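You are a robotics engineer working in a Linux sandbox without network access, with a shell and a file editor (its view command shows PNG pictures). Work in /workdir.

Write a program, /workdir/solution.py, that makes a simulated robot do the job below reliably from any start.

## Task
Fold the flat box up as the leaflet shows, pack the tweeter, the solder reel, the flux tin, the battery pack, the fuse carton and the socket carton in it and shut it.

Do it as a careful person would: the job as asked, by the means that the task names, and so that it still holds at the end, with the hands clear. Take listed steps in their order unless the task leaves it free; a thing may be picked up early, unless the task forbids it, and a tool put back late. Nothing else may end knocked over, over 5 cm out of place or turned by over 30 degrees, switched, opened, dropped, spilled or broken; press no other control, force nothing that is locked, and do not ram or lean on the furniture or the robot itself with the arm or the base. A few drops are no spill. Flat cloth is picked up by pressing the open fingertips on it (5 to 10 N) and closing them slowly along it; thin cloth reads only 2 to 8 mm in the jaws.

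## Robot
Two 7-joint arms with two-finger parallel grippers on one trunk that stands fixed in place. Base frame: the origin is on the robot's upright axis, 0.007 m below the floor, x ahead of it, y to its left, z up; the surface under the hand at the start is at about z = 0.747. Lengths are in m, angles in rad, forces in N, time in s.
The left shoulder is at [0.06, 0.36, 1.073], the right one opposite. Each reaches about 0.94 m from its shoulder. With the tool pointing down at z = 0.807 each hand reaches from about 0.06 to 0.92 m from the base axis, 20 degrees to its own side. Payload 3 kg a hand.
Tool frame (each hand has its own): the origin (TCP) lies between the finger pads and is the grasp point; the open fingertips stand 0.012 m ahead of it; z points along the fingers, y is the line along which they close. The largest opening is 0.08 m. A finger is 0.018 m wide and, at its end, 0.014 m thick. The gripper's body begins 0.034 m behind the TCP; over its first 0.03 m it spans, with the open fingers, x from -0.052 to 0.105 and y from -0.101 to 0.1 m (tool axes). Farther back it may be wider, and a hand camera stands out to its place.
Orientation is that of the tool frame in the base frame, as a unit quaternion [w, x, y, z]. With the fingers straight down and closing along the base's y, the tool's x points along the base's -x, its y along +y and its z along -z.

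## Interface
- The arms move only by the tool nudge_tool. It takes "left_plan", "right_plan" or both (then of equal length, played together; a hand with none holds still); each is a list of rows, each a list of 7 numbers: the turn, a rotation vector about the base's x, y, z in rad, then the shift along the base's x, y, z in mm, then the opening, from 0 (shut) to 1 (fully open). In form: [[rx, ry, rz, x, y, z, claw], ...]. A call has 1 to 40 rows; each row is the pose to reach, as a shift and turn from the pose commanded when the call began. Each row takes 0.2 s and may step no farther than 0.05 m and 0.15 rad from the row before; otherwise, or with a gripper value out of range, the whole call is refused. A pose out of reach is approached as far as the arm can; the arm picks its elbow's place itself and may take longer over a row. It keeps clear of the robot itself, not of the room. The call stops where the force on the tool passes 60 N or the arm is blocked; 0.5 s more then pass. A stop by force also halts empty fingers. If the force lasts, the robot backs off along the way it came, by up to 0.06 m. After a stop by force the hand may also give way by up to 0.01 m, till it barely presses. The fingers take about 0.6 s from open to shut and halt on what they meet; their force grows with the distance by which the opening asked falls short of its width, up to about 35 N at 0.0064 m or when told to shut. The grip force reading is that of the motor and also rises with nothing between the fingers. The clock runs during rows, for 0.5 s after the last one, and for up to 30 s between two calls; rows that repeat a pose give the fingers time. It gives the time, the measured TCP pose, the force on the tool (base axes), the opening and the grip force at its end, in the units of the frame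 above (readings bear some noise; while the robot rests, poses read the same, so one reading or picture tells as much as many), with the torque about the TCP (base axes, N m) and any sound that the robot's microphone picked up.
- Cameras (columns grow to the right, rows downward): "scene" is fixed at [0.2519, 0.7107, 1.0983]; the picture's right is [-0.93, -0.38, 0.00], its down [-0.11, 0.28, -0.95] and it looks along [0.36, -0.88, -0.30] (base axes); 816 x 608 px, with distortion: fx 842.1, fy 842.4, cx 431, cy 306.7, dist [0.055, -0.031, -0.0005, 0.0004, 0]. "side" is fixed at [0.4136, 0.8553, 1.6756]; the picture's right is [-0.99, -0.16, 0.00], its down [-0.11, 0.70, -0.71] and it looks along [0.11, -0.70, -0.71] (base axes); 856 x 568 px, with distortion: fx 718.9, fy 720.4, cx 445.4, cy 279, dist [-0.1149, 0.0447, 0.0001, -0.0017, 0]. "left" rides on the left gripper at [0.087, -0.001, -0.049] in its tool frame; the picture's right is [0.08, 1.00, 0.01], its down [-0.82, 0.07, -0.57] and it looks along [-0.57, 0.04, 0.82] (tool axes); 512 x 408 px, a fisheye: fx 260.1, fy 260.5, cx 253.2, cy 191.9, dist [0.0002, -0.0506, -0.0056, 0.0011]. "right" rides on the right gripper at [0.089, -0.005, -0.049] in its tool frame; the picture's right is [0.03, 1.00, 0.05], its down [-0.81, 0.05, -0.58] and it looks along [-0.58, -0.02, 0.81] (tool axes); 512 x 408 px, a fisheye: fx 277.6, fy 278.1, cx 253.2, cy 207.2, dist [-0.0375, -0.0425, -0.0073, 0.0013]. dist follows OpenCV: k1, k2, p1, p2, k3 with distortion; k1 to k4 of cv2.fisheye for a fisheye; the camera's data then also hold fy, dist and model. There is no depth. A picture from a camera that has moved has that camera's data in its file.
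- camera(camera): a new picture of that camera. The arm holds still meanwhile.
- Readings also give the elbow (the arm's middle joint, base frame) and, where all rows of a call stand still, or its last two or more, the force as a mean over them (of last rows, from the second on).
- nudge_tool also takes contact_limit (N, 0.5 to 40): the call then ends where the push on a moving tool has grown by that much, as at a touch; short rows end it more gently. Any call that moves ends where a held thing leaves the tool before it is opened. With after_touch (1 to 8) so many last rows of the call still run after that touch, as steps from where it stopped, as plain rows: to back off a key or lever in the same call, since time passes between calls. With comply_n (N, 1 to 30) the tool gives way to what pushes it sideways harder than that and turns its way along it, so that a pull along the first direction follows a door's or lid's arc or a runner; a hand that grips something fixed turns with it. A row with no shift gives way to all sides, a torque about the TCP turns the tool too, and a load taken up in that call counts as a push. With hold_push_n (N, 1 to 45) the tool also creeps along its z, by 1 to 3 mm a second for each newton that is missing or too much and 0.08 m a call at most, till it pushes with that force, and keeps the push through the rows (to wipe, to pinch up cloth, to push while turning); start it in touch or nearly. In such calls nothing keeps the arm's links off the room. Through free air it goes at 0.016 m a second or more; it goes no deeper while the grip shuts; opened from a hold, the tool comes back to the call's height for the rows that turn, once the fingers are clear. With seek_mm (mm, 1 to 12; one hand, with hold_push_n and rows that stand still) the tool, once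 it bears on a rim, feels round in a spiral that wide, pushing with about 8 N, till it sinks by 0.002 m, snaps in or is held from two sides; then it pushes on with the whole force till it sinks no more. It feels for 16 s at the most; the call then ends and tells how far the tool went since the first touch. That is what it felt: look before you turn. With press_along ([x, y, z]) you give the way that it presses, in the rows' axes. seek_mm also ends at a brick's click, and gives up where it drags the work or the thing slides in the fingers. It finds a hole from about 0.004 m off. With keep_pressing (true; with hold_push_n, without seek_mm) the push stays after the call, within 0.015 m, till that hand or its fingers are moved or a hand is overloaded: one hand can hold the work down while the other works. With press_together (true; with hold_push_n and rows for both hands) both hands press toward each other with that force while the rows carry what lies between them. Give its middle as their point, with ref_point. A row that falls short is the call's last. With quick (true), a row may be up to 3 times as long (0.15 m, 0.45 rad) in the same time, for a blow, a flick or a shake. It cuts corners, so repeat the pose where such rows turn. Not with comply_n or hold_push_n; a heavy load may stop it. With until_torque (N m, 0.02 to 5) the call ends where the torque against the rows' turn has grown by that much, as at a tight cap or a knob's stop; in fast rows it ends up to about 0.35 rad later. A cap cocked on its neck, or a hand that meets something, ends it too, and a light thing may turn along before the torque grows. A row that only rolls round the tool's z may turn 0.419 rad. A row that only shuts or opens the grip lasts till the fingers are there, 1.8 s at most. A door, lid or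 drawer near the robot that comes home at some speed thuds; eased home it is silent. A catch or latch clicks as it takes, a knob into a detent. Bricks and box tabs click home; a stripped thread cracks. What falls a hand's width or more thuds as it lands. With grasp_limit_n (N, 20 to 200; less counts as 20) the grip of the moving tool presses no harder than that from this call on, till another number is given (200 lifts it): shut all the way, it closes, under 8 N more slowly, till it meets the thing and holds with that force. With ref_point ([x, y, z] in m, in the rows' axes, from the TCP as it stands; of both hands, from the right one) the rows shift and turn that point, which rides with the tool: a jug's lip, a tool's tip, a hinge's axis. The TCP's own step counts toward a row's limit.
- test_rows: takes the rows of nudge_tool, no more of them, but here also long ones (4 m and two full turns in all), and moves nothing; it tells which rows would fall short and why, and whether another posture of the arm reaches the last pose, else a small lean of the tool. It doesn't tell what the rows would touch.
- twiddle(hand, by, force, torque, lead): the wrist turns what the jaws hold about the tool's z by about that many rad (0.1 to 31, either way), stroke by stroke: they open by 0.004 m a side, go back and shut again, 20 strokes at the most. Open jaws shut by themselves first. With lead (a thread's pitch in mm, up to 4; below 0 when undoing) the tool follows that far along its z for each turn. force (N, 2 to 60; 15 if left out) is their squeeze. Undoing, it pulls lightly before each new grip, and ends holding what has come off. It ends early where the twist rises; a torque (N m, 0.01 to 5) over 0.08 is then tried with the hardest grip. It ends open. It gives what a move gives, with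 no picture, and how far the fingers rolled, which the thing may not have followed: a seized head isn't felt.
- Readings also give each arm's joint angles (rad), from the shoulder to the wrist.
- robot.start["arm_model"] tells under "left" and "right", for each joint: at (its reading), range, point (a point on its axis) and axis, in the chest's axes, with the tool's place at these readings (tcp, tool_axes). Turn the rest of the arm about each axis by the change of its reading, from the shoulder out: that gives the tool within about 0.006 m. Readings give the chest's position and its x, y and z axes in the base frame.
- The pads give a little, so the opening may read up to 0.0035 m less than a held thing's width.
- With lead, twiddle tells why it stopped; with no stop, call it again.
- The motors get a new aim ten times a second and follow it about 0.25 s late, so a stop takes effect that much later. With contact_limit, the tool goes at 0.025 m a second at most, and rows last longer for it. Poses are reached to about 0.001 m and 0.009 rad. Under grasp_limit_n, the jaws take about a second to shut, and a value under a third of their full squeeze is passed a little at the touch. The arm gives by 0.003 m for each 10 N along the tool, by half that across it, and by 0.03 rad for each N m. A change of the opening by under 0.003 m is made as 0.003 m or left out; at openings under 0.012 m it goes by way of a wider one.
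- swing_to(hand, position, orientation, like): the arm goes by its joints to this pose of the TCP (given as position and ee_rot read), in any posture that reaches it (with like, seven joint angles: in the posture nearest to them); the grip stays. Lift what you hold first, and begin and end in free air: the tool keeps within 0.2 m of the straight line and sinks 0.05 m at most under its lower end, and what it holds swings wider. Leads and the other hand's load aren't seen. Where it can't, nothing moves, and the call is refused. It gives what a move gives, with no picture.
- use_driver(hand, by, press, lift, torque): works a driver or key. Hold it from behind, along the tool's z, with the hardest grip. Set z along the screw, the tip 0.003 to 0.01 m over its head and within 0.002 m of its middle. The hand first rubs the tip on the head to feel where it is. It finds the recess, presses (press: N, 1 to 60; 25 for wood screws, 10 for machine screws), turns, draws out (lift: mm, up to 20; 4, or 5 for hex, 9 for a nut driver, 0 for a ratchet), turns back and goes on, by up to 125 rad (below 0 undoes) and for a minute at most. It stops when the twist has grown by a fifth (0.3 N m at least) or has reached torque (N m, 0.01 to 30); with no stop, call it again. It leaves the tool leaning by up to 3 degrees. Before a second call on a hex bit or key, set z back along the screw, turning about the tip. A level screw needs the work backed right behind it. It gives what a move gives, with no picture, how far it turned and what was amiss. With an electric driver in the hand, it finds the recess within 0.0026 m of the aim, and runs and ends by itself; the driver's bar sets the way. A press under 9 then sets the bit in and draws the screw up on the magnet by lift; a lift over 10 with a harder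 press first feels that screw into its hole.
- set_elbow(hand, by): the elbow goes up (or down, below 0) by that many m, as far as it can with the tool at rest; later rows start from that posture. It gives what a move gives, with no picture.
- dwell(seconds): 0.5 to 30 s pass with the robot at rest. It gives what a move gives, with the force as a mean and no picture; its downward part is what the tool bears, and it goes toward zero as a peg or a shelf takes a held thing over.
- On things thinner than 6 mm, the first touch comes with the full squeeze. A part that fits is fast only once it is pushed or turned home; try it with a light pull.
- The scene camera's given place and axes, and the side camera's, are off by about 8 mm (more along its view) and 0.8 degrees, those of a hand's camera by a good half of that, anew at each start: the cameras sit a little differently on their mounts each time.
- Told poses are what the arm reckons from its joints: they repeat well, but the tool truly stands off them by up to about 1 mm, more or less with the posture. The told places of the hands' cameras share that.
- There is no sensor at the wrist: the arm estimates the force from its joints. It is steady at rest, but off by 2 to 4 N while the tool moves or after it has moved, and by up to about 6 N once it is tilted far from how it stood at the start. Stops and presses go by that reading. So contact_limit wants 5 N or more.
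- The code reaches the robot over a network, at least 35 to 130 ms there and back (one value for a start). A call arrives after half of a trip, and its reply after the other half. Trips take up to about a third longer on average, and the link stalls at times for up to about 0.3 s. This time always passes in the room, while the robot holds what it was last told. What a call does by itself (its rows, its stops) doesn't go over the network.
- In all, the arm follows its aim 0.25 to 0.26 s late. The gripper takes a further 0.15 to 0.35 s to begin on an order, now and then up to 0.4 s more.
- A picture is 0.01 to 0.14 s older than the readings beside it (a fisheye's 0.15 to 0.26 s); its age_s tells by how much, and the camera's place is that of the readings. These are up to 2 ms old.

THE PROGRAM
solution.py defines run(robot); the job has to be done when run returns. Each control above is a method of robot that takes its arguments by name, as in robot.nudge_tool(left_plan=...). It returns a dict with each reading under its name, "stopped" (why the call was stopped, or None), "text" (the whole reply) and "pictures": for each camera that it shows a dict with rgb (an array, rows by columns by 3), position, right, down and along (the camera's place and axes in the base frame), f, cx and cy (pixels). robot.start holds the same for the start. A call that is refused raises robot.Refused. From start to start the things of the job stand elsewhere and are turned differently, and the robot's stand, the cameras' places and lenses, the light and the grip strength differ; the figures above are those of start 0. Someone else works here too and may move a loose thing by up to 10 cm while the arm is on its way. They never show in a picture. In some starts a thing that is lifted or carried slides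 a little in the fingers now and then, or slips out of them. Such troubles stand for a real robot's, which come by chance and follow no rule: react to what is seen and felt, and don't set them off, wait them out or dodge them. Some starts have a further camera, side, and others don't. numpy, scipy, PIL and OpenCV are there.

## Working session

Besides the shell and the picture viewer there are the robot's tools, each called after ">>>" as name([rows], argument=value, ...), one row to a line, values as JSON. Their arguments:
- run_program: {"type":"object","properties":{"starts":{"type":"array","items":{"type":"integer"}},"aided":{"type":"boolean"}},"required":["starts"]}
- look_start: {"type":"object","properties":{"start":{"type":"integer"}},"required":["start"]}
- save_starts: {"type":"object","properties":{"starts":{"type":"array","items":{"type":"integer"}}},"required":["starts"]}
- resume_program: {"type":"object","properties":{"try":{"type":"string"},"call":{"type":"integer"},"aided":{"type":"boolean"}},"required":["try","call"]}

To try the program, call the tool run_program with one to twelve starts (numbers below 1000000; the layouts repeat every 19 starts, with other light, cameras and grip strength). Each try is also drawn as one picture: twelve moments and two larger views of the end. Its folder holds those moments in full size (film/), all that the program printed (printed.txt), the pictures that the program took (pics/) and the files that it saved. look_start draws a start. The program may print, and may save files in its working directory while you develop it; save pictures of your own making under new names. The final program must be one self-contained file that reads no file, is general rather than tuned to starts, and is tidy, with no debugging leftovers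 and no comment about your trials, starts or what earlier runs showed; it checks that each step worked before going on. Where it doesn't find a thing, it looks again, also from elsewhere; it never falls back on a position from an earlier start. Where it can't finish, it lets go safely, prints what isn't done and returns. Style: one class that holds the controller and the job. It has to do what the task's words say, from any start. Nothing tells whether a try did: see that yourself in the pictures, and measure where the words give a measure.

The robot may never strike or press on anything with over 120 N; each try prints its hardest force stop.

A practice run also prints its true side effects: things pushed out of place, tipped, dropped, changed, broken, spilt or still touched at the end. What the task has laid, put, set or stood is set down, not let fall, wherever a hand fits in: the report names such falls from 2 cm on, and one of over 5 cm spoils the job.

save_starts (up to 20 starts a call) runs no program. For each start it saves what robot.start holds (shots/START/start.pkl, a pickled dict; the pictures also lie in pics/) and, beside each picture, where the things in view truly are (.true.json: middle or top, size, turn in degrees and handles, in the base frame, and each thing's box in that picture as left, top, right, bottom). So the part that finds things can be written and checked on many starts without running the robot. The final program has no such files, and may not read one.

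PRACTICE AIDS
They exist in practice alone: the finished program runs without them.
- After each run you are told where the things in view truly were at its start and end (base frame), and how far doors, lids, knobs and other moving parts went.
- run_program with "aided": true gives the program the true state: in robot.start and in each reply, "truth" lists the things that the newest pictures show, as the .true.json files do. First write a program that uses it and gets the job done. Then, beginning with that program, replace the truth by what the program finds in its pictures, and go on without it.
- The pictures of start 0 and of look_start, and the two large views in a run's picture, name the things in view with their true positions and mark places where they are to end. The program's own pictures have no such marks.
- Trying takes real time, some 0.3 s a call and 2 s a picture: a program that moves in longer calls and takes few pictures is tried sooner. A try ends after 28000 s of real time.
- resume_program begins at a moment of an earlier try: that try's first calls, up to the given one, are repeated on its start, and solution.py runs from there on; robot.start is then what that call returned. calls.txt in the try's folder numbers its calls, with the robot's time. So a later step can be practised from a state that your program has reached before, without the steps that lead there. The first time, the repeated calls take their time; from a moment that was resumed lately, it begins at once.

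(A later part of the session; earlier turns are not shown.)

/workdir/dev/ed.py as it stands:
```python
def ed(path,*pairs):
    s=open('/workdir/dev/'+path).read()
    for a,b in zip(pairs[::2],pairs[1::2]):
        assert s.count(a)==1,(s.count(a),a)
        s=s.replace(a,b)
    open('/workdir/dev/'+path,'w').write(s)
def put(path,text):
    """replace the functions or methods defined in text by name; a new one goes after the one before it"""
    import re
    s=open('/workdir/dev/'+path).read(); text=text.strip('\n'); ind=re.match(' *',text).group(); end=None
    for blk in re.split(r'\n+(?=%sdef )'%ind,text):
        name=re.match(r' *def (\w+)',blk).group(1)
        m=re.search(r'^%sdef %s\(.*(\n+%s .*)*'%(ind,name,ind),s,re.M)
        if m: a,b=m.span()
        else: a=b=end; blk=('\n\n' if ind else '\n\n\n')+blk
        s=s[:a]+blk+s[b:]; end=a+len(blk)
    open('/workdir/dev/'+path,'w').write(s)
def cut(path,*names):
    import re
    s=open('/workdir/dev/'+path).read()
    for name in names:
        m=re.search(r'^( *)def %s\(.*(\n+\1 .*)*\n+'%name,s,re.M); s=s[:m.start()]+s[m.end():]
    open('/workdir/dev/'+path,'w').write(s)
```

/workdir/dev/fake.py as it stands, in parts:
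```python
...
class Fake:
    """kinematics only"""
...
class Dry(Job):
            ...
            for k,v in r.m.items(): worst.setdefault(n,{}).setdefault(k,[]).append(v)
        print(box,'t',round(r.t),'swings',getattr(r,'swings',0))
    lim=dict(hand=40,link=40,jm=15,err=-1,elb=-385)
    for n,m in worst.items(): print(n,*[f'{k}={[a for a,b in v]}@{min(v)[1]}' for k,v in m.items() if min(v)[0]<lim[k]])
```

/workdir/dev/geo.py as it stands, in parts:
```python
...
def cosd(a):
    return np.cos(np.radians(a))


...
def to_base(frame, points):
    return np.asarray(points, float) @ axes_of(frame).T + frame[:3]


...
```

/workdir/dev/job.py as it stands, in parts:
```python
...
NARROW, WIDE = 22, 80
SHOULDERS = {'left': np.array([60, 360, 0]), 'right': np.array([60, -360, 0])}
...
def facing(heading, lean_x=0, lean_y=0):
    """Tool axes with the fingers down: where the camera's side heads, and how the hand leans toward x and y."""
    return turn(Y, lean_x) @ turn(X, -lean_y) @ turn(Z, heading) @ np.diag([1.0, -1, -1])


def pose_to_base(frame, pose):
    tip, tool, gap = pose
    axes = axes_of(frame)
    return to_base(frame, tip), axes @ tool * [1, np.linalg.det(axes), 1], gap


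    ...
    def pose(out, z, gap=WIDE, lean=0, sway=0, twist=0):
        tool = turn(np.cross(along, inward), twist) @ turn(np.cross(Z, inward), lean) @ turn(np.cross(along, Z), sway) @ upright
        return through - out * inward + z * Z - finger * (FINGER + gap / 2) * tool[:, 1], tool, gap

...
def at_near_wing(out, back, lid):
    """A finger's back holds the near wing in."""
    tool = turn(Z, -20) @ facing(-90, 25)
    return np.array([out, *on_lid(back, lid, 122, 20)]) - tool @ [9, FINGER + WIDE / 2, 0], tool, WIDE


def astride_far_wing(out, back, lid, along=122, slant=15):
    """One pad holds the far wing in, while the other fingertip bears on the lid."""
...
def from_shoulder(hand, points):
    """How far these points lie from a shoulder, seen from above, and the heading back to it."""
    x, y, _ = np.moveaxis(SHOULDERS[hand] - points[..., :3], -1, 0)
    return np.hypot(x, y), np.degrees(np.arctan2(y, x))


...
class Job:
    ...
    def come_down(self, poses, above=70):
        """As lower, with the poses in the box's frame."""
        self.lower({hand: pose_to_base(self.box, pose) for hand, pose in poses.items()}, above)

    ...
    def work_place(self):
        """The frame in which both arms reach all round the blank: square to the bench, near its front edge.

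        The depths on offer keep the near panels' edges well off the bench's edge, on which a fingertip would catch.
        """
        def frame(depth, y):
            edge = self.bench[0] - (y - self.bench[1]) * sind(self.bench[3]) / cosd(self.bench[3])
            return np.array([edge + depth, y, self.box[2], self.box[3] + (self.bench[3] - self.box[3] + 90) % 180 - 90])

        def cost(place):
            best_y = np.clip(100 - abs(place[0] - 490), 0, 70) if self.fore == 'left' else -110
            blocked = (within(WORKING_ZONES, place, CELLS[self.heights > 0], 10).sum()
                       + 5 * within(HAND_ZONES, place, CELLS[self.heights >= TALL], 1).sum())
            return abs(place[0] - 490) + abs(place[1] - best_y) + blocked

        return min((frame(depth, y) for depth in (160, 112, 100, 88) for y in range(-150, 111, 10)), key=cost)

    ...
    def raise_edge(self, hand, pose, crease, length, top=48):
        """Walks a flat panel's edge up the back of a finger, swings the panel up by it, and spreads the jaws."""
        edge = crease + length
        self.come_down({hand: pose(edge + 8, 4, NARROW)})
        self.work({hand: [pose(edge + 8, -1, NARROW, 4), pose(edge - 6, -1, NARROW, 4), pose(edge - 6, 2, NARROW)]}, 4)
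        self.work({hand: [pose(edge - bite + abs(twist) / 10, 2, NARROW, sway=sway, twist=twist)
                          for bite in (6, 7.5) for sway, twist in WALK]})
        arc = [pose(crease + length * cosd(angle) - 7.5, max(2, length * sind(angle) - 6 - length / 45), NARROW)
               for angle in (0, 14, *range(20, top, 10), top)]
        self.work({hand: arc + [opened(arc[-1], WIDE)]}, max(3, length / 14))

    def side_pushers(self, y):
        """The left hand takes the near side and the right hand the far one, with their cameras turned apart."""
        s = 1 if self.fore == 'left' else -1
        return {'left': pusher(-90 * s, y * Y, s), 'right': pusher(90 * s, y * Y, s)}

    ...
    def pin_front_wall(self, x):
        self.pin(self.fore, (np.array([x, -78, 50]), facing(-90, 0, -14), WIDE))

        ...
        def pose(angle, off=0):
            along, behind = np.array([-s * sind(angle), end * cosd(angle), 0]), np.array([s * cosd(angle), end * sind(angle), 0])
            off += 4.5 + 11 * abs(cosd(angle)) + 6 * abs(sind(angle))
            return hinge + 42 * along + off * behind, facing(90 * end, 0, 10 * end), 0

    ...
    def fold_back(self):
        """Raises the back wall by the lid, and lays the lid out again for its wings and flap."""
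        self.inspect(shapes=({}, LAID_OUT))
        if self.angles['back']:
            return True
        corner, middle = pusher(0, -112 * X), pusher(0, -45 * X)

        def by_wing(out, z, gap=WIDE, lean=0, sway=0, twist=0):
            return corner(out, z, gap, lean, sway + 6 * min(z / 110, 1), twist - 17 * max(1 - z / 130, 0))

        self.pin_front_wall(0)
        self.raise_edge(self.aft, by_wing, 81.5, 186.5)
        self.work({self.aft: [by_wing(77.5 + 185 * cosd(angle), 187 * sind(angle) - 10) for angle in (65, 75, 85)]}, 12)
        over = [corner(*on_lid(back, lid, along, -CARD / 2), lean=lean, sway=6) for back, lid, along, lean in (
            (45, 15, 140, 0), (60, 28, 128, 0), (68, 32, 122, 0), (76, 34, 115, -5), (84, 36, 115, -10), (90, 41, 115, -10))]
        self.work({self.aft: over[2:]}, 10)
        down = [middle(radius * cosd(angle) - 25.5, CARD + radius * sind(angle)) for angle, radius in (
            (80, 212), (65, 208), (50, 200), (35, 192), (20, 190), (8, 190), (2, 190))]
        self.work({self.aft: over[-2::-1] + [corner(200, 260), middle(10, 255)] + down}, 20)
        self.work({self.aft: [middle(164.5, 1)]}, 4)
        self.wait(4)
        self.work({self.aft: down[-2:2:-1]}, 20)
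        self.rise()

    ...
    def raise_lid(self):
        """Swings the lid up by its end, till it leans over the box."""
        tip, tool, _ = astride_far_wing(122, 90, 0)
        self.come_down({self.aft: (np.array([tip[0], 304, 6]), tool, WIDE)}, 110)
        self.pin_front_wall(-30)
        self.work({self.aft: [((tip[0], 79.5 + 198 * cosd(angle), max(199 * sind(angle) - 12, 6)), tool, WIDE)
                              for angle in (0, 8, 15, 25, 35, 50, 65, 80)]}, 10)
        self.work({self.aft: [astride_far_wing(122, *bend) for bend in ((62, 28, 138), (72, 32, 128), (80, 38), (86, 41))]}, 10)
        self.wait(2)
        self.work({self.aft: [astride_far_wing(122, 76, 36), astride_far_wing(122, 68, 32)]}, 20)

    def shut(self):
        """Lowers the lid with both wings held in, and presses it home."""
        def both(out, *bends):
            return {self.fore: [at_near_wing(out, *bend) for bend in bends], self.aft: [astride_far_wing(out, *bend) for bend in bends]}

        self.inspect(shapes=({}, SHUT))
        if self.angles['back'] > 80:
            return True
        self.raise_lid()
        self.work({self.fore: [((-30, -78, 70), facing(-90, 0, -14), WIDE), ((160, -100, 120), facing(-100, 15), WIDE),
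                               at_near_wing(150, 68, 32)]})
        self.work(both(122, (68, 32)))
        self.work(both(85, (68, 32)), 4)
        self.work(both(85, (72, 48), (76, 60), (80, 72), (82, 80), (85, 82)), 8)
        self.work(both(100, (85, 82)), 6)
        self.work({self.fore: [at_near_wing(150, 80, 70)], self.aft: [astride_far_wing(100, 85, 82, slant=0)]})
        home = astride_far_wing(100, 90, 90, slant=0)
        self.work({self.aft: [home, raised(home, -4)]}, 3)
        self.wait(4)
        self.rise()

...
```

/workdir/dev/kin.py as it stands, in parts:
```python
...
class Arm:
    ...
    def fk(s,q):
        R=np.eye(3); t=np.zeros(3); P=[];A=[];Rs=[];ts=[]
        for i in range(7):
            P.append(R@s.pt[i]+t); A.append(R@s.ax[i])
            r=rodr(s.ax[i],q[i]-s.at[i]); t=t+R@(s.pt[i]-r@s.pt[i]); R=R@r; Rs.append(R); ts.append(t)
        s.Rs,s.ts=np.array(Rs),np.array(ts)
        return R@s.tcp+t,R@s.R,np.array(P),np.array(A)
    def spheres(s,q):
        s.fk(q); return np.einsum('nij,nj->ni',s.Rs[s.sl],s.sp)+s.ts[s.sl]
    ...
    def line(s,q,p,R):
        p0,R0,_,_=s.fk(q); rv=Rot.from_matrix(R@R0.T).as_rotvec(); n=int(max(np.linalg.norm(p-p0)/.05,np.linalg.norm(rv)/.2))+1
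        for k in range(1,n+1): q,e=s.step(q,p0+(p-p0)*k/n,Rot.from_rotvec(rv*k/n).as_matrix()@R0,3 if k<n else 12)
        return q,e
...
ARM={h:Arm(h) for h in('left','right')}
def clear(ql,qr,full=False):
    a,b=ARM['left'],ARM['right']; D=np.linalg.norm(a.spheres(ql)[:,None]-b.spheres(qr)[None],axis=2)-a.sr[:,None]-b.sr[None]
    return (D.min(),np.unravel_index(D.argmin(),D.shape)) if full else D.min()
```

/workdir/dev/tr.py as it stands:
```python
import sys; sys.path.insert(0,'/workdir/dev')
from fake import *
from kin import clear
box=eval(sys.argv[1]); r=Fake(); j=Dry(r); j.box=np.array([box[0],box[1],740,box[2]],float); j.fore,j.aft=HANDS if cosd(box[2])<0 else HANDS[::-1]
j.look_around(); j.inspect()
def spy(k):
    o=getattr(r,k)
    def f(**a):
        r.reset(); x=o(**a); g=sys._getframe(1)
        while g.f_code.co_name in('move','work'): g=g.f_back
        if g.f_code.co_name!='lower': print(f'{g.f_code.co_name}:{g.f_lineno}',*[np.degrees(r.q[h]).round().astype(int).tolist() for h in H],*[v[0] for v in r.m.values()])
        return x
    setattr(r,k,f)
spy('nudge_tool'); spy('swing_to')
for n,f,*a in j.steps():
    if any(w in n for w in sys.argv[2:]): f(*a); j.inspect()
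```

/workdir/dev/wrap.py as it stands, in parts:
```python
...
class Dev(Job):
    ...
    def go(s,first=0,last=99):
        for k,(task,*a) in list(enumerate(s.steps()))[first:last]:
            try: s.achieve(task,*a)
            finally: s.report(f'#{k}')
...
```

```bash
cd /workdir/dev; python - <<'E'
from ed import *
ed('job.py',"((-30, -78, 70), facing(-90, 0, -14), WIDE), ((160, -100, 120), facing(-100, 15), WIDE),\n                               at_near_wing(150, 68, 32)]","((0, -78, 70), facing(-90, 0, -14), WIDE), ((150, -100, 120), facing(-100, 15), WIDE),\n                               at_near_wing(128, 68, 32)]",
"self.pin_front_wall(-30)","self.pin_front_wall(0)","at_near_wing(150, 80, 70)","at_near_wing(125, 83, 76)")
ed('fake.py',"print(n,*[","print(n[-12:],*[","lim=dict(hand=40,link=40,jm=15,err=-1,elb=-385)","lim=dict(hand=25,link=28,jm=8,err=-1,elb=-385)","        print(box,'t',round(r.t),'swings',getattr(r,'swings',0))\n","")
E
python fake.py "[(480,90,180),(480,40,173),(480,60,187),(510,50,180),(540,10,180),(565,-25,180),(565,-25,187),(565,-25,173)]"; echo;  python fake.py "[(480,-110,0),(480,-50,0),(510,-70,0),(510,-20,0),(540,-50,0),(540,0,0),(565,0,0)]"
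```

```text
he near side link=[53, 53, 40, 45, 38, 33, 21, 40]@lower:187 jm=[5, 10, 9, 13, 20, 28, 29, 27]@look_from:41
the far side link=[55, 80, 65, 73, 57, 44, 26, 63]@raise_edge:490 jm=[7, 12, 11, 15, 23, 30, 30, 29]@fold_side:506
ides upright
ar front ear jm=[6, 11, 7, 13, 20, 27, 26, 29]@lower:187
ar front ear link=[23, 41, 38, 41, 56, 58, 61, 55]@fold_ear:548
e front wall elb=[-346, -394, -342, -346, -344, -343, -336, -356]@look_from:41
ear back ear link=[18, 19, 29, 31, 33, 45, 58, 35]@fold_ear:548
far back ear
he back wall link=[24, 29, 30, 35, 40, 55, 54, 46]@fold_back:603 elb=[-347, -406, -342, -345, -344, -343, -340, -355]@look_from:41
he near wing link=[23, 16, 17, 20, 15, -10, -22, 16]@lower:187
the far wing link=[54, 47, 46, 50, 42, 39, 19, 44]@fold_side:514
ing the flap
ting the lid link=[25, 32, 42, 44, 63, 68, 69, 54]@raise_lid:659 jm=[0, 3, 4, 8, 15, 13, 20, 9]@shut:672 elb=[-344, -401, -342, -345, -345, -343, -333, -357]@look_from:41

he near side link=[23, 31, 29, 36, 32, 39, 39]@raise_edge:494
the far side
ides upright
ar front ear link=[27, 34, 40, 47, 51, 43, 45]@fold_ear:548 jm=[4, 9, 12, 15, 18, 21, 25]@lower:187 elb=[-388, -362, -350, -332, -330, -316, -309]@look_from:41
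ar front ear
e front wall
ear back ear
far back ear
he back wall
he near wing hand=[27, 27, 27, 27, 27, 27, 22]@raise_edge:494 jm=[4, 0, 5, 1, 8, 6, 10]@lower:187 err=[0, 0, 0, 0, 0, 0, -218]@look_from:41
the far wing hand=[27, 29, 22, 10, 8, 1, 18]@raise_edge:490 link=[36, 6, 23, 20, 17, 48, 46]@raise_edge:490 jm=[6, 1, 7, 4, 1, 8, 9]@fold_side:506 err=[0, -275, -16, -44, -101, -119, -204]@look_from:41
ing the flap hand=[40, 17, 40, 40, 40, 40, 40]@lower:189 link=[37, -5, 37, 31, 37, 19, 23]@raise_edge:490 err=[0, -305, 0, 0, 0, 0, 0]@look_from:41
ting the lid hand=[32, -52, 32, 32, 32, 32, 32]@raise_lid:659 link=[38, -91, -26, -27, -21, -24, -32]@shut:676 jm=[1, 17, 6, 11, 11, 16, 19]@shut:672 err=[-18, -459, 0, 0, 0, 0, 0]@shut:678/workdir/dev/kin.py:39: RuntimeWarning: divide by zero encountered in scalar divide
  q=np.clip(q+dq*min(1,.3/np.abs(dq).max()),s.rng[:,0],s.rng[:,1])
```

```bash
cd /workdir/dev; cat > /tmp/t.py <<'E'
import sys; sys.path.insert(0,'/workdir/dev')
from fake import *
from kin import clear
def ik(j,h,pose,sw=0):
    tip,R,g=pose_to_base(j.box,pose); s=1 if h=='right' else -1
    x,y,_=tip-212*R[:,2]-SHOULDERS[h]; b=s*np.arctan2(y,x); roll=s*np.arctan2(R[1,0]*x-R[0,0]*y,-R[0,0]*x-R[1,0]*y)
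    q=np.array([b,.5,0,2.,0,.6,roll])
    for _ in range(3):
        q[::2]=b-sw,sw*1.1,0,roll
        q,e=ARM[h].line(q,(tip-12*R[:,2])/1000,R)
    return q,e
def test(j,poses,sw=(0,0),v=False):
    (ql,el),(qr,er)=[ik(j,h,poses[h],w) for h,w in zip(HANDS,sw)]
    c,(a,b)=clear(ql,qr,True)
    if v: print(a,b,ARM['left'].spheres(ql)[a]*1000,ARM['right'].spheres(qr)[b]*1000,ARM['right'].fk(qr)[2][3]*1000)
    return round(c*1000) if max(el,er)<1e-3 else -999
def mk(box):
    j=Dry(Fake()); j.box=np.array([box[0],box[1],740,box[2]],float); j.fore,j.aft=HANDS if cosd(box[2])<0 else HANDS[::-1]; return j
if __name__=='__main__':
  for box in[(490,70,180),(540,10,180),(565,-25,180),(565,30,180),(565,70,180)]:
    j=mk(box); P=j.side_pushers(214)
    for sway in(0,12):
        print(box,sway,test(j,{'left':P['left'](124,2,NARROW,sway=sway),'right':P['right'](48,3,lean=2.5,sway=-10)},v=True))
  j=mk((510,-110,0))
  for b in((68,32),(76,60),(85,82)): print(test(j,{'right':at_near_wing(85,*b),'left':astride_far_wing(85,*b)},v=True),[test(j,{'right':at_near_wing(85,*b),'left':astride_far_wing(85,*b)},sw) for sw in((.5,0),(0,.5),(0,-.5),(.5,.5))])
E
python /tmp/t.py; cp /tmp/t.py pair.py; grep -h "^\[" ../runs/05[0-3]*/printed.txt | cut -c1-100 | head
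```

```text
22 22 [ 416.5 -144.   839. ] [ 512.3 -160.8  837.5] [ 305.6 -304.5 1281. ]
(490, 70, 180) 0 35
22 22 [ 416.5 -164.2  836.9] [ 512.3 -160.8  837.5] [ 305.6 -304.5 1281. ]
(490, 70, 180) 12 34
22 22 [ 466.5 -204.   839. ] [ 562.3 -220.8  837.5] [ 320.5 -331.2 1267.8]
(540, 10, 180) 0 35
22 22 [ 466.5 -224.2  836.9] [ 562.3 -220.8  837.5] [ 320.5 -331.2 1267.8]
(540, 10, 180) 12 34
22 22 [ 491.5 -239.   839. ] [ 587.3 -255.8  837.5] [ 327.9 -346.  1259.3]
(565, -25, 180) 0 35
22 22 [ 491.5 -259.2  836.9] [ 587.3 -255.8  837.5] [ 327.9 -346.  1259.3]
(565, -25, 180) 12 34
22 22 [ 491.5 -184.   839. ] [ 587.3 -200.8  837.5] [ 329.5 -320.1 1253.2]
(565, 30, 180) 0 35
22 22 [ 491.5 -204.2  836.9] [ 587.3 -200.8  837.5] [ 329.5 -320.1 1253.2]
(565, 30, 180) 12 34
22 22 [ 491.5 -144.   839. ] [ 587.3 -160.8  837.5] [ 330. -301. 1247.]
(565, 70, 180) 0 35
22 22 [ 491.5 -164.2  836.9] [ 587.3 -160.8  837.5] [ 330. -301. 1247.]
(565, 70, 180) 12 34
4 4 [ 451.1  -44.  1125.6] [ 388.2 -145.7 1110.6] [ 127.7 -312.  1388.9]
10 [27, 10, 32, 27]
15 15 [498.4 -91.6 946.3] [ 412.4 -114.3  928.1] [ 139.  -257.5 1372.9]
39 [39, 39, 39, 39]
15 15 [ 502.1 -133.1  891.8] [ 418.3 -136.9  871.8] [ 176.6 -205.7 1336.2]
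-999 [-999, -999, -999, -999]
[ 468.7 -540.6  730.9  186. ] [ 523.4 -110.   730.9  366. ]
[[-2.0, 0.0], None, [1.0, 1.0], [50.0, 183.0], [-2.0, 0.0], [-3.0, 0.0]]
[ 286.4 -583.6  750.   176. ] [497.1  70.  750.  176. ]
[[2.0, -2.0], [-1.0, 4.0], [1.0, 0.0], [-8.0, 4.0], [1.0, 0.0], [-3.0, 1.0]]
[ 426.7 -641.5  741.2  176. ] [572.1   8.5 741.2 176. ]
[[1.0, 1.0], [0.0, 0.0], [-1.0, 1.0], [-5.0, 3.0], [-2.0, 0.0], [-10.0, 10.0]]
[ 465.5 -616.   737.3  185. ] [510.   68.4 737.3 185. ]
[ 465.5 -616.   737.3  185. ] [493.5  70.  737.3 185. ]
[ 465.5 -616.   737.3  185. ] [493.5  70.  737.3 185. ]
```

```bash
cd /workdir/dev; python tr.py "(572,-20,176)" "near wing" | head -8; python - <<'E'
from pair import *
j=mk((572,-20,176)); P=j.side_pushers(214)
for z in(4,74,90):
  for sw in(0,.2): print(z,sw,test(j,{'left':P['left'](138,z,NARROW),'right':P['right'](48,3,lean=2.5,sway=-10)},(0,sw),v=True))
E
```

```text
look_from:41 [24, 11, 1, 120, 0, 49, -69] [18, -1, -7, 133, 0, 47, -74] 318 249 41 0 -344
fold_side:506 [46, 31, 11, 117, 1, 25, -40] [8, 36, -4, 105, 19, 40, -96] 149 136 42 0 -340
tuck_elbow:212 [51, 31, 7, 116, 7, 25, -43] [8, 36, -4, 105, 19, 40, -96] 999 999 999 0 0
pin:476 [51, 31, 7, 116, 7, 25, -43] [10, 41, 1, 114, 23, 22, -96] 93 54 55 0 -310
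raise_edge:489 [59, 49, 1, 93, -1, 37, -35] [10, 41, 1, 114, 23, 22, -96] 29 33 49 0 -310
raise_edge:490 [56, 49, 4, 94, -4, 37, -43] [10, 41, 1, 114, 23, 22, -96] 31 28 43 0 -310
raise_edge:494 [57, 48, 2, 92, -2, 40, -35] [10, 41, 1, 114, 23, 22, -96] 27 14 50 0 -310
fold_side:513 [58, 47, 2, 95, -2, 39, -34] [10, 41, 1, 114, 23, 22, -96] 34 20 52 0 -310
22 22 [ 469.7 -227.4  841. ] [ 578.2 -251.8  837.5] [ 324.6 -346.8 1264. ]
4 0 49
22 22 [ 469.7 -227.4  841. ] [ 578.2 -251.8  837.5] [ 326.4 -361.8 1261.9]
4 0.2 49
22 9 [ 469.7 -227.4  911. ] [ 558.3 -278.7  955.7] [ 324.6 -346.8 1264. ]
74 0 26
22 9 [ 469.7 -227.4  911. ] [ 558.8 -285.8  954.5] [ 326.4 -361.8 1261.9]
74 0.2 29
22 9 [ 469.7 -227.4  927. ] [ 558.3 -278.7  955.7] [ 324.6 -346.8 1264. ]
90 0 20
22 9 [ 469.7 -227.4  927. ] [ 558.8 -285.8  954.5] [ 326.4 -361.8 1261.9]
90 0.2 24
```

```bash
cd /workdir/dev; python - <<'E'
from ed import *
ed('job.py',"""            best_y = np.clip(100 - abs(place[0] - 490), 0, 70) if self.fore == 'left' else -110
""","""            reach = from_shoulder('right', to_base(place, [[-175, 0, 0], [-165, 214, 0]]))[0].max()
""","return abs(place[0] - 490) + abs(place[1] - best_y) + blocked","return abs(place[0] - 510) + abs(place[1] - (60 if self.fore == 'left' else -110)) + 4 * max(reach - 772, 0) + blocked",
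"for depth in (160, 112, 100, 88)","for depth in (190, 175, 160, 112, 100, 88)",
"self.come_down({hand: pose(edge + 8, 4, NARROW)})","self.come_down({hand: pose(edge + 8, 4, NARROW)}, 45)")
E
cat > ../solution.py <<'E'
import sys; sys.path.insert(0,'/workdir/dev')
from wrap import *
def run(robot):
    j=Dev(robot)
    try: j.go(0,1); print(j.bench,j.station); j.go(1)
    except RuntimeError as e: print(e)
E
```

```text
(no output)
```

>>> run_program(starts=[18,13,8,1], aided=true)

```text
start 18: the program ran to its end; ended at 408 s after 233 calls; force stops 0; side effects: none; picture: runs/057_start18/film.png
truly, at the start (base frame, m): flat box middle [0.567, 0.058, 0.739], turned 137.0 degrees; tweeter middle [0.49, 0.313, 0.748], turned 67.0 degrees; flat box inside top [0.566, 0.057, 0.74], turned 137.0 degrees; solder reel middle [0.658, -0.327, 0.747], turned -33.0 degrees; flux tin middle [0.739, -0.335, 0.746], turned -22.0 degrees; battery pack middle [0.755, 0.306, 0.745], turned -126.0 degrees; fuse carton middle [0.659, 0.33, 0.746], turned 45.0 degrees; socket carton middle [0.495, -0.378, 0.748], turned 42.0 degrees; flat box left lid wing middle [0.507, -0.167, 0.739], turned to 0.0 degrees (shut 90.0, open 0.0); flat box left back ear middle [0.583, -0.099, 0.739], turned to 0.0 degrees (shut 90.0, open 0.0); flat box right front ear middle [0.552, 0.217, 0.739], turned to -0.0 degrees (shut 90.0, open 0.0); blue jack plug middle [0.565, 0.419, 0.744], turned 172.0 degrees; flat box inner wall middle [0.673, 0.172, 0.739], turned to -0.0 degrees (shut 90.0, open 0.0); flat box lid middle [0.429, -0.091, 0.739], turned to -0.0 degrees (shut 90.0, open 0.0); flat box wall top middle [0.656, 0.153, 0.739], turned to -0.0 degrees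 (shut 90.0, open 0.0); flat box left side middle [0.654, -0.023, 0.739], turned to 0.0 degrees (shut 90.0, open 0.0)
truly, at the end (base frame, m): flat box middle [0.514, 0.057, 0.739], turned -176.0 degrees; tweeter middle [0.489, 0.34, 0.748], turned 74.0 degrees; flat box inside top [0.515, 0.056, 0.74], turned -176.0 degrees; solder reel middle [0.658, -0.327, 0.747], turned -33.0 degrees; flux tin middle [0.739, -0.335, 0.746], turned -22.0 degrees; battery pack middle [0.755, 0.306, 0.745], turned -126.0 degrees; fuse carton middle [0.659, 0.33, 0.746], turned 45.0 degrees; socket carton middle [0.495, -0.378, 0.748], turned 42.0 degrees; flat box right side middle [0.404, 0.049, 0.756], turned to 49.6 degrees (shut 90.0, open 0.0); flat box right front ear middle [0.395, 0.155, 0.756], turned to 0.0 degrees (shut 90.0, open 0.0); flat box left side middle [0.622, 0.066, 0.758], turned to 60.4 degrees (shut 90.0, open 0.0); flat box left back ear middle [0.63, -0.037, 0.758], turned to 0.0 degrees (shut 90.0, open 0.0); flat box right back ear middle [0.412, -0.055, 0.756], turned to 0.0 degrees (shut 90.0, open 0.0); flat box left front ear middle [0.613, 0.172, 0.758], turned to 0.0 degrees (shut 90.0, open 0.0); flat box front wall middle [0.506, 0.161, 0.739], turned to 0.1 degrees (shut 90.0, open 0.0); flat box left lid wing middle [0.639, -0.14, 0.739], turned to 0.1 degrees (shut 90.0, open 0.0)
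truly, parts that move: flat box left lid wing turns from 90 (shut) to 0 (open) degrees: 0 at the start, 0 to 0.1 on the way, 0.1 at the end; flat box left back ear turns from 90 (shut) to 0 (open) degrees: 0 at the start, 0 to 0 on the way, 0 at the end; flat box right front ear turns from 90 (shut) to 0 (open) degrees: -0 at the start, -0 to -0 on the way, 0 at the end; flat box inner wall turns from 90 (shut) to 0 (open) degrees: -0 at the start, -0 to -0 on the way, -0 at the end; flat box lid turns from 90 (shut) to 0 (open) degrees: -0 at the start, -0 to 0.4 on the way, 0.1 at the end; flat box wall top turns from 90 (shut) to 0 (open) degrees: -0 at the start, -0 to 0.1 on the way, -0 at the end; flat box left side turns from 90 (shut) to 0 (open) degrees: 0 at the start, 0 to 104.4 on the way, 60.4 at the end; flat box right side turns from 90 (shut) to 0 (open) degrees: 0 at the start, 0 to 93.6 on the way, 49.6 at the end
[ 465.5 -616.   737.3  185. ] [506.3  60.  737.3 185. ]
folding the far side failed

start 13: the program ran to its end; ended at 452 s after 250 calls; force stops 0; side effects: none; picture: runs/057_start13/film.png
truly, at the start (base frame, m): flat box middle [0.555, 0.038, 0.732], turned -12.0 degrees; tweeter middle [0.694, -0.28, 0.742], turned 163.0 degrees; flat box inside top [0.555, 0.04, 0.733], turned -12.0 degrees; solder reel middle [0.801, 0.329, 0.741], turned -79.0 degrees; flux tin middle [0.443, 0.279, 0.74], turned 2.0 degrees; battery pack middle [0.51, 0.425, 0.739], turned 175.0 degrees; fuse carton middle [0.558, -0.332, 0.74], turned 123.0 degrees; socket carton middle [0.635, -0.416, 0.741], turned 57.0 degrees; flat box left lid wing middle [0.491, 0.263, 0.732], turned to 0.0 degrees (shut 90.0, open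 0.0); flat box lid middle [0.597, 0.237, 0.732], turned to 0.0 degrees (shut 90.0, open 0.0); flat box lid flap middle [0.617, 0.33, 0.732], turned to 0.0 degrees (shut 90.0, open 0.0); flat box right front ear middle [0.649, -0.091, 0.732], turned to -0.0 degrees (shut 90.0, open 0.0); flat box inner wall middle [0.523, -0.114, 0.732], turned to 0.0 degrees (shut 90.0, open 0.0); flat box left back ear middle [0.46, 0.165, 0.732], turned to 0.0 degrees (shut 90.0, open 0.0); flat box wall top middle [0.528, -0.089, 0.732], turned to -0.0 degrees (shut 90.0, open 0.0); flat box back wall middle [0.577, 0.14, 0.732], turned to -0.0 degrees (shut 90.0, open 0.0)
truly, at the end (base frame, m): flat box middle [0.54, -0.111, 0.732], turned 6.0 degrees; tweeter middle [0.716, -0.292, 0.742], turned 158.0 degrees; flat box inside top [0.54, -0.11, 0.734], turned 6.0 degrees; solder reel middle [0.801, 0.329, 0.741], turned -79.0 degrees; flux tin middle [0.419, 0.448, 0.74], turned 25.0 degrees; battery pack middle [0.51, 0.425, 0.739], turned 175.0 degrees; fuse carton middle [0.594, -0.332, 0.74], turned -177.0 degrees; socket carton middle [0.635, -0.416, 0.741], turned 57.0 degrees; flat box left front ear middle [0.439, -0.23, 0.745], turned to -1.5 degrees (shut 90.0, open 0.0); flat box back wall middle [0.529, -0.008, 0.732], turned to 0.0 degrees (shut 90.0, open 0.0); flat box front wall middle [0.552, -0.215, 0.732], turned to 0.1 degrees (shut 90.0, open 0.0); flat box wall top middle [0.555, -0.241, 0.732], turned to -0.0 degrees (shut 90.0, open 0.0); flat box inner wall middle [0.558, -0.266, 0.732], turned to -0.0 degrees (shut 90.0, open 0.0); flat box right back ear middle [0.639, 0.004, 0.749], turned to 0.0 degrees (shut 90.0, open 0.0); flat box left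 side middle [0.427, -0.124, 0.746], turned to 38.5 degrees (shut 90.0, open 0.0); flat box left back ear middle [0.415, -0.021, 0.746], turned to 0.0 degrees (shut 90.0, open 0.0)
truly, parts that move: flat box left lid wing turns from 90 (shut) to 0 (open) degrees: 0 at the start, 0 to 0 on the way, 0 at the end; flat box lid turns from 90 (shut) to 0 (open) degrees: 0 at the start, 0 to 0 on the way, -0 at the end; flat box lid flap turns from 90 (shut) to 0 (open) degrees: 0 at the start, 0 to 0 on the way, 0 at the end; flat box right front ear turns from 90 (shut) to 0 (open) degrees: -0 at the start, -0 to 0.2 on the way, 0.2 at the end; flat box inner wall turns from 90 (shut) to 0 (open) degrees: 0 at the start, 0 to 0 on the way, -0 at the end; flat box left back ear turns from 90 (shut) to 0 (open) degrees: 0 at the start, 0 to 0 on the way, 0 at the end; flat box wall top turns from 90 (shut) to 0 (open) degrees: -0 at the start, -0 to 0.1 on the way, -0 at the end; flat box back wall turns from 90 (shut) to 0 (open) degrees: -0 at the start, -0 to 0.1 on the way, 0 at the end
[ 468.7 -540.6  730.9  186. ] [ 511.4 -110.   730.9  366. ]
Carrying the flux tin: stopped in row 6 (left hand): the force on the tool changed by as much as was asked; the commanded pose now lies on the row's line, as far along as the tool got
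folding the near front ear failed

start 8: the program ran to its end; ended at 284 s after 178 calls; force stops 0; side effects: spares is still touched; picture: runs/057_start8/film.png
truly, at the start (base frame, m): flat box middle [0.703, -0.104, 0.742], turned 169.0 degrees; tweeter middle [0.631, 0.235, 0.752], turned 167.0 degrees; flat box inside top [0.703, -0.105, 0.744], turned 169.0 degrees; solder reel middle [0.512, -0.144, 0.75], turned -46.0 degrees; flux tin middle [0.809, 0.163, 0.75], turned -119.0 degrees; battery pack middle [0.541, 0.021, 0.749], turned 165.0 degrees; fuse carton middle [0.91, -0.404, 0.751], turned -100.0 degrees; socket carton middle [0.65, -0.462, 0.751], turned -39.0 degrees; flat box right lid wing middle [0.558, -0.286, 0.742], turned to 0.0 degrees (shut 90.0, open 0.0); flat box lid middle [0.666, -0.303, 0.742], turned to 0.0 degrees (shut 90.0, open 0.0); flat box right front ear middle [0.606, 0.023, 0.742], turned to -0.0 degrees (shut 90.0, open 0.0); flat box right back ear middle [0.568, -0.184, 0.742], turned to 0.0 degrees (shut 90.0, open 0.0); flat box lid flap middle [0.649, -0.396, 0.742], turned to 0.0 degrees (shut 90.0, open 0.0); flat box inner wall middle [0.732, 0.049, 0.742], turned to 0.0 degrees (shut 90.0, open 0.0); flat box back wall middle [0.684, -0.206, 0.742], turned to -0.0 degrees (shut 90.0, open 0.0); flat box wall top middle [0.727, 0.024, 0.742], turned to -0.0 degrees (shut 90.0, open 0.0)
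truly, at the end (base frame, m): flat box middle [0.618, 0.013, 0.742], turned 173.0 degrees; tweeter middle [0.655, 0.26, 0.752], turned 167.0 degrees; flat box inside top [0.617, 0.011, 0.744], turned 173.0 degrees; solder reel middle [0.51, -0.439, 0.75], turned -66.0 degrees; flux tin middle [0.809, 0.163, 0.75], turned -119.0 degrees; battery pack middle [0.545, 0.3, 0.749], turned 172.0 degrees; fuse carton middle [0.91, -0.404, 0.751], turned -100.0 degrees; socket carton middle [0.686, -0.5, 0.751], turned -13.0 degrees; flat box left side middle [0.736, -0.002, 0.743], turned to 1.3 degrees (shut 90.0, open 0.0); flat box right side middle [0.501, 0.028, 0.752], turned to 24.7 degrees (shut 90.0, open 0.0); flat box left back ear middle [0.723, -0.105, 0.743], turned to 0.0 degrees (shut 90.0, open 0.0); flat box right back ear middle [0.489, -0.075, 0.752], turned to -0.2 degrees (shut 90.0, open 0.0); flat box left front ear middle [0.749, 0.104, 0.743], turned to 0.0 degrees (shut 90.0, open 0.0); flat box right front ear middle [0.515, 0.133, 0.752], turned to -0.3 degrees (shut 90.0, open 0.0); flat box back wall middle [0.604, -0.091, 0.742], turned to -0.0 degrees (shut 90.0, open 0.0); flat box front wall middle [0.631, 0.116, 0.742], turned to 0.1 degrees (shut 90.0, open 0.0)
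truly, parts that move: flat box right lid wing turns from 90 (shut) to 0 (open) degrees: 0 at the start, 0 to 0 on the way, -0 at the end; flat box lid turns from 90 (shut) to 0 (open) degrees: 0 at the start, 0 to 0 on the way, -0 at the end; flat box right front ear turns from 90 (shut) to 0 (open) degrees: -0 at the start, -0.3 to -0 on the way, -0.3 at the end; flat box right back ear turns from 90 (shut) to 0 (open) degrees: 0 at the start, -0.2 to 0 on the way, -0.2 at the end; flat box lid flap turns from 90 (shut) to 0 (open) degrees: 0 at the start, 0 to 0.1 on the way, 0.1 at the end; flat box inner wall turns from 90 (shut) to 0 (open) degrees: 0 at the start, 0 to 0 on the way, 0 at the end; flat box back wall turns from 90 (shut) to 0 (open) degrees: -0 at the start, -0 to -0 on the way, -0 at the end; flat box wall top turns from 90 (shut) to 0 (open) degrees: -0 at the start, -0 to -0 on the way, -0 at the end
[ 426.7 -641.5  741.3  176. ] [560.9  20.  741.3 176. ]
Setback in folding the near side: out of reach
Setback in folding the near side: out of reach
Setback in folding the near side: stopped in row 5 (right hand): the force on the tool changed by as much as was asked; the commanded pose now lies on the row's line, as far along as the tool got
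Setback in folding the near side: out of reach
Setback in folding the near side: stopped in row 6 (right hand): the force on the tool changed by as much as was asked; the commanded pose now lies on the row's line, as far along as the tool got
Setback in folding the near side: out of reach
out of reach

start 1: the program ran to its end; ended at 520 s after 278 calls; force stops 0; side effects: none; picture: runs/057_start1/film.png
truly, at the start (base frame, m): flat box middle [0.558, 0.194, 0.75], turned 145.0 degrees; tweeter middle [0.531, -0.247, 0.758], turned -88.0 degrees; flat box inside top [0.557, 0.193, 0.751], turned 145.0 degrees; solder reel middle [0.562, 0.428, 0.758], turned -79.0 degrees; flux tin middle [0.453, -0.296, 0.757], turned -30.0 degrees; battery pack middle [0.378, 0.327, 0.756], turned 62.0 degrees; fuse carton middle [0.639, 0.432, 0.758], turned -68.0 degrees; socket carton middle [0.649, -0.369, 0.758], turned 143.0 degrees; flat box right side middle [0.46, 0.262, 0.75], turned to 0.0 degrees (shut 90.0, open 0.0); flat box right front ear middle [0.521, 0.35, 0.75], turned to -0.0 degrees (shut 90.0, open 0.0); flat box front wall middle [0.617, 0.28, 0.75], turned to -0.0 degrees (shut 90.0, open 0.0); flat box left lid wing middle [0.53, -0.037, 0.75], turned to 0.0 degrees (shut 90.0, open 0.0); flat box right back ear middle [0.401, 0.177, 0.75], turned to 0.0 degrees (shut 90.0, open 0.0); flat box wall top middle [0.632, 0.301, 0.75], turned to -0.0 degrees (shut 90.0, open 0.0); flat box lid flap middle [0.388, -0.051, 0.75], turned to 0.0 degrees (shut 90.0, open 0.0); flat box inner wall middle [0.646, 0.322, 0.75], turned to 0.0 degrees (shut 90.0, open 0.0)
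truly, at the end (base frame, m): flat box middle [0.501, 0.06, 0.75], turned -174.0 degrees; tweeter middle [0.568, -0.3, 0.758], turned -92.0 degrees; flat box inside top [0.501, 0.058, 0.751], turned -174.0 degrees; solder reel middle [0.543, 0.472, 0.758], turned -132.0 degrees; flux tin middle [0.455, -0.344, 0.757], turned -38.0 degrees; battery pack middle [0.382, 0.369, 0.756], turned 1.0 degrees; fuse carton middle [0.639, 0.432, 0.758], turned -68.0 degrees; socket carton middle [0.649, -0.369, 0.758], turned 143.0 degrees; flat box right front ear middle [0.38, 0.155, 0.767], turned to -0.0 degrees (shut 90.0, open 0.0); flat box right side middle [0.39, 0.048, 0.767], turned to 50.6 degrees (shut 90.0, open 0.0); flat box left side middle [0.608, 0.071, 0.769], turned to 59.2 degrees (shut 90.0, open 0.0); flat box left back ear middle [0.619, -0.032, 0.769], turned to 0.3 degrees (shut 90.0, open 0.0); flat box right back ear middle [0.401, -0.055, 0.767], turned to 0.0 degrees (shut 90.0, open 0.0); flat box left front ear middle [0.597, 0.177, 0.769], turned to 0.3 degrees (shut 90.0, open 0.0); flat box front wall middle [0.49, 0.164, 0.75], turned to 0.2 degrees (shut 90.0, open 0.0); flat box left lid wing middle [0.63, -0.134, 0.75], turned to 0.1 degrees (shut 90.0, open 0.0)
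truly, parts that move: flat box right side turns from 90 (shut) to 0 (open) degrees: 0 at the start, 0 to 95.1 on the way, 50.6 at the end; flat box right front ear turns from 90 (shut) to 0 (open) degrees: -0 at the start, -0 to -0 on the way, -0 at the end; flat box front wall turns from 90 (shut) to 0 (open) degrees: -0 at the start, -0 to 0.2 on the way, 0.2 at the end; flat box left lid wing turns from 90 (shut) to 0 (open) degrees: 0 at the start, 0 to 0.1 on the way, 0.1 at the end; flat box right back ear turns from 90 (shut) to 0 (open) degrees: 0 at the start, 0 to 0 on the way, 0 at the end; flat box wall top turns from 90 (shut) to 0 (open) degrees: -0 at the start, -0 to 0.2 on the way, -0 at the end; flat box lid flap turns from 90 (shut) to 0 (open) degrees: 0 at the start, 0 to 0 on the way, 0 at the end; flat box inner wall turns from 90 (shut) to 0 (open) degrees: 0 at the start, 0 to 0 on the way, -0 at the end
[ 415.5 -493.9  748.5  186. ] [469.3  60.  748.5 186. ]
folding the far side failed
```

```bash
cd /workdir; for d in runs/057*; do echo $d; cut -c1-170 $d/rep.txt; done
```

```text
runs/057_start1
19 26s #0 1.00 b[0. 1. 2.] y-0 
100 162s #1 1.00 b[1. 3. 2.] y0 
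137 235s #2 0.99 b[0. 1. 2.] y0 s+=51/110
278 520s #3 0.00 b[0. 2. 2.] y0 s-=59/-20
runs/057_start13
19 24s #0 1.00 b[1. 2. 1.] y0 
  ! 46 lower ['stopped in row 6 (left hand): the force on the tool changed by as much as was asked; the c']
82 126s #1 1.00 b[1. 2. 1.] y0 
119 195s #2 1.00 b[1. 1. 1.] y-0 s+=50/110
139 234s #3 0.90 b[1. 2. 1.] y-0 s-=50/102
139 234s #4 0.90 b[1. 3. 1.] y-0 
250 452s #5 0.00 b[1. 2. 1.] y-0 s+=38/110
runs/057_start18
20 25s #0 1.00 b[0. 2. 2.] y-0 
52 81s #1 1.00 b[2. 1. 2.] y0 
73 119s #2 1.00 b[2. 0. 2.] y-0 s+=50/110
233 408s #3 0.00 b[2. 1. 2.] y-0 s-=60/-20
runs/057_start8
18 23s #0 1.00 b[0. 3. 1.] y-1 
98 148s #1 1.00 b[1. 0. 1.] y-0 
  ! 112 raise_edge ['left hand out of reach, approached as far as the arm can: row 13 (row 13: the arm would me']
  ! 124 lower ['left hand out of reach, approached as far as the arm can: row 2 (row 2: the arm would meet']
  ! 134 lower ['stopped in row 5 (right hand): the force on the tool changed by as much as was asked; the ']
  ! 151 raise_edge ['left hand out of reach, approached as far as the arm can: row 13 (row 13: the arm would me']
  ! 161 lower ['stopped in row 6 (right hand): the force on the tool changed by as much as was asked; the ']
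  ! 177 raise_edge ['left hand out of reach, approached as far as the arm can: row 24 (row 24: the arm would me']
  ! 178 rise ['left hand out of reach, approached as far as the arm can: row 4 (row 4: the arm would meet']
178 284s #2 0.00 b[-10. 0. 1.] y-0 s+=25/6
```

```bash
cd /workdir/dev; cat > jl.py <<'E'
import sys; from kin import *
np.set_printoptions(precision=0,suppress=True)
a,b=map(int,sys.argv[2:4]) if len(sys.argv)>2 else (0,0)
for l in open(f'/workdir/runs/{sys.argv[1]}/joints.txt'):
    n,f,q,e=eval(l); q=np.array(q); c,(i,k)=clear(*q,True)
    if a<=n<=b or (not b and (c<.02 or e[1][1]<-.385)): print(n,f,*np.degrees(q).round().astype(int).tolist(),round(c*1000),i,k,round(e[0][1]*1000),round(e[1][1]*1000))
E
python jl.py 057_start8 101 113; grep -E '^(10[2-9]|11[0-3]) ' ../runs/057_start8/log.txt | cut -c1-140; for s in 1 13 18; do echo $s; python jl.py 057_start$s | head -5; done; grep -E '^(4[0-8]) ' ../runs/057_start13/log.txt | cut -c1-100
```

```text
101 tuck_elbow [20, 10, 20, 152, 21, 14, -75] [32, 46, -9, 87, 22, 45, -75] 155 22 22 289 -221
102 tuck_elbow [20, 10, 20, 152, 21, 14, -75] [19, 46, 7, 88, 5, 42, -67] 155 22 22 289 -259
103 lower [20, 10, 20, 152, 21, 14, -75] [25, 43, 7, 96, 4, 34, -60] 82 22 22 289 -237
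104 lower [20, 10, 20, 152, 21, 14, -75] [25, 47, 7, 95, 4, 31, -60] 85 23 22 289 -232
105 lower [20, 10, 20, 152, 21, 14, -75] [25, 50, 7, 93, 3, 29, -60] 91 23 22 289 -228
106 pin [20, 10, 20, 152, 21, 14, -75] [24, 51, 7, 92, 4, 30, -61] 96 23 22 289 -228
107 lower [40, 18, 4, 144, -5, 19, -45] [24, 51, 8, 92, 4, 30, -61] 71 23 22 242 -228
108 lower [40, 21, 4, 143, -6, 16, -44] [24, 51, 8, 92, 4, 30, -61] 69 22 22 233 -228
109 lower [41, 26, 3, 142, -7, 12, -43] [24, 51, 8, 92, 4, 30, -61] 64 22 22 218 -228
110 raise_edge [39, 27, 4, 140, -7, 14, -45] [24, 51, 7, 92, 4, 30, -61] 53 22 22 219 -228
111 raise_edge [33, 27, 8, 140, -15, 14, -49] [24, 51, 7, 92, 3, 30, -61] 51 22 22 232 -228
112 raise_edge [33, 25, 8, 138, -11, 18, -43] [24, 51, 7, 92, 3, 30, -61] 42 22 22 238 -228
113 rise [30, 11, 13, 140, -5, 29, -47] [23, 40, 8, 97, 3, 36, -59] 36 22 22 275 -244
102 154s tuck_elbow:212 b[0 0 1] y-0
103 155s lower:187 r[-101 0 70] f[-1 -0 -0] g80 b[0 0 1] y-0
104 156s lower:188 r[-102 0 38] f[-0 1 -0] g80 b[0 0 1] y-0
105 158s lower:189 r[-101 0 10] f[-1 -1 -0] g80 b[0 0 1] y-0
106 159s pin:476 r[-103 -1 6] f[-0 1 17] g80 b[-1 -1 1] y-0
107 160s lower:187 l[175 -0 49] f[ 0 1 -3] g22 r[-103 -1 6] f[-0 0 16] g80 b[-1 -1 1] y-0
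108 161s lower:188 l[175 0 32] f[1 1 0] g22 r[-103 -1 6] f[ 0 1 16] g80 b[-1 -1 1] y-0
109 162s lower:189 l[175 1 5] f[ 1 2 -0] g22 r[-103 -1 6] f[ 0 1 16] g80 b[-1 -1 1] y-0
110 164s raise_edge:489 l[162 -0 2] f[ 5 -0 -2] g22 r[-105 -1 6] f[-5 -0 14] g80 b[-4 -1 1] y-0 s+=3
111 172s raise_edge:490 l[161 -5 1] f[ 4 2 -4] g22 r[-105 -1 6] f[-5 -0 14] g80 b[-5 -1 1] y-0 s+=9
112 175s raise_edge:494 l[149 -0 23] f[ 6 2 -5] g22 r[-106 -1 6] f[-8 -1 14] g79 b[-6 -1 1] y-0 s+=40
113 178s rise:197 l[147 -0 111] f[-1 2 -2] g32 r[-101 1 99] f[-1 1 0] g80 b[-24 1 1] y-1 s+=18
1
13
18
40 56s lower:188 l[160 213 33] f[0 1 1] g63 b[1 2 1] y0
41 57s lower:189 l[160 214 5] f[-1 0 -1] g63 b[1 2 1] y0
42 60s take:368 l[159 214 5] f[-1 0 -1] g38 b[1 2 1] y0
43 61s carry:382 l[160 213 35] f[-0 1 0] g38 b[1 2 1] y0
44 63s carry:383 l[219 374 35] f[ 0 0 -1] g38 b[1 2 1] y0
45 64s lower:188 l[219 374 34] f[-0 1 -1] g38 b[1 2 1] y0
46 66s lower:189 l[218 373 6] f[-0 1 -1] g38 b[1 2 1] y0
47 68s carry:391 l[218 374 32] f[-2 0 0] g50 b[1 2 1] y0
48 70s carry:392 l[218 374 96] f[-2 -1 -2] g50 b[1 2 1] y0
```

```bash
cd /workdir; grep -E '^(10[5-9]|11[0-3]|12[6-9]|13[01]) ' runs/057_start1/log.txt | cut -c1-140; echo; grep -E '^(9[0-4]|10[89]|11[0-2]) ' runs/057_start13/log.txt | cut -c1-140
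```

```text
105 170s lower:188 r[-101 0 39] f[-2 -1 -0] g80 b[1 3 2] y0
106 172s lower:189 r[-101 0 11] f[-1 1 0] g80 b[1 3 2] y0
107 173s pin:476 r[-102 0 5] f[ 5 4 21] g80 b[1 3 2] y0
108 174s lower:187 l[175 0 49] f[-2 -1 2] g22 r[-102 0 5] f[ 4 3 21] g80 b[-0 3 2] y0
109 176s lower:188 l[175 -0 31] f[-3 1 2] g22 r[-102 0 5] f[ 5 4 22] g80 b[-0 3 2] y0
110 177s lower:189 l[175 0 4] f[-2 -1 -0] g22 r[-102 0 5] f[ 4 3 21] g80 b[-0 3 2] y0
111 179s raise_edge:489 l[163 -0 1] f[ 6 0 -0] g22 r[-104 -0 6] f[-1 2 18] g79 b[-3 2 2] y0 s+=3
112 187s raise_edge:490 l[161 -5 2] f[ 2 -3 -1] g22 r[-106 -0 6] f[-6 1 17] g79 b[-7 2 2] y-1 s+=5
113 191s raise_edge:494 l[150 2 30] f[15 1 14] g78 r[-108 0 6] f[-10 -1 16] g78 b[-29 3 2] y0 s+=46
126 210s lower:187 l[175 -0 49] f[-2 -1 0] g22 r[-102 -0 5] f[ 3 4 20] g80 b[1 1 2] y0
127 211s lower:188 l[175 -0 32] f[-2 -2 3] g22 r[-102 -0 5] f[ 4 3 19] g80 b[1 1 2] y0
128 213s lower:189 l[174 1 4] f[-1 -0 0] g22 r[-102 -0 5] f[ 4 3 19] g80 b[-0 1 2] y0
129 215s raise_edge:489 l[162 -0 2] f[ 2 -1 3] g22 r[-104 -1 6] f[-1 2 18] g79 b[-2 1 2] y0 s+=25
130 222s raise_edge:490 l[161 -5 2] f[ 3 -3 3] g22 r[-105 -1 6] f[-4 0 16] g79 b[-4 1 2] y0
131 226s raise_edge:494 l[145 1 29] f[3 0 5] g80 r[-105 -1 6] f[-4 1 16] g79 b[-4 1 2] y0 s+=95

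90 137s lower:187 l[175 0 49] f[-1 0 -2] g22 r[-102 0 5] f[ 4 -3 21] g80 b[0 2 1] y0
91 138s lower:188 l[175 -0 32] f[ 0 -1 0] g22 r[-102 0 5] f[ 5 -4 22] g80 b[0 2 1] y0
92 140s lower:189 l[175 1 4] f[-0 1 0] g22 r[-102 0 5] f[ 5 -4 22] g80 b[0 2 1] y0
93 141s raise_edge:489 l[162 0 2] f[ 4 1 -2] g22 r[-104 0 5] f[-2 -3 18] g80 b[-4 1 1] y0 s+=3
94 149s raise_edge:490 l[161 5 1] f[ 2 2 -1] g22 r[-106 -0 5] f[-6 -2 18] g80 b[-6 2 1] y0 s+=7
108 171s lower:187 l[174 1 49] f[-2 2 1] g22 r[-102 0 5] f[ 3 -2 21] g80 b[0 3 1] y0
109 172s lower:188 l[175 0 32] f[0 1 1] g22 r[-102 0 5] f[ 4 -4 22] g80 b[0 3 1] y0
110 174s lower:189 l[175 1 4] f[-0 1 0] g22 r[-102 0 5] f[ 4 -3 22] g80 b[0 3 1] y0
111 176s raise_edge:489 l[161 0 2] f[3 2 2] g21 r[-103 0 5] f[ 1 -3 22] g80 b[-2 3 1] y0 s+=37
112 183s raise_edge:490 l[161 4 3] f[2 1 0] g22 r[-105 0 5] f[-4 -1 20] g80 b[-4 2 1] y0 s+=34
```

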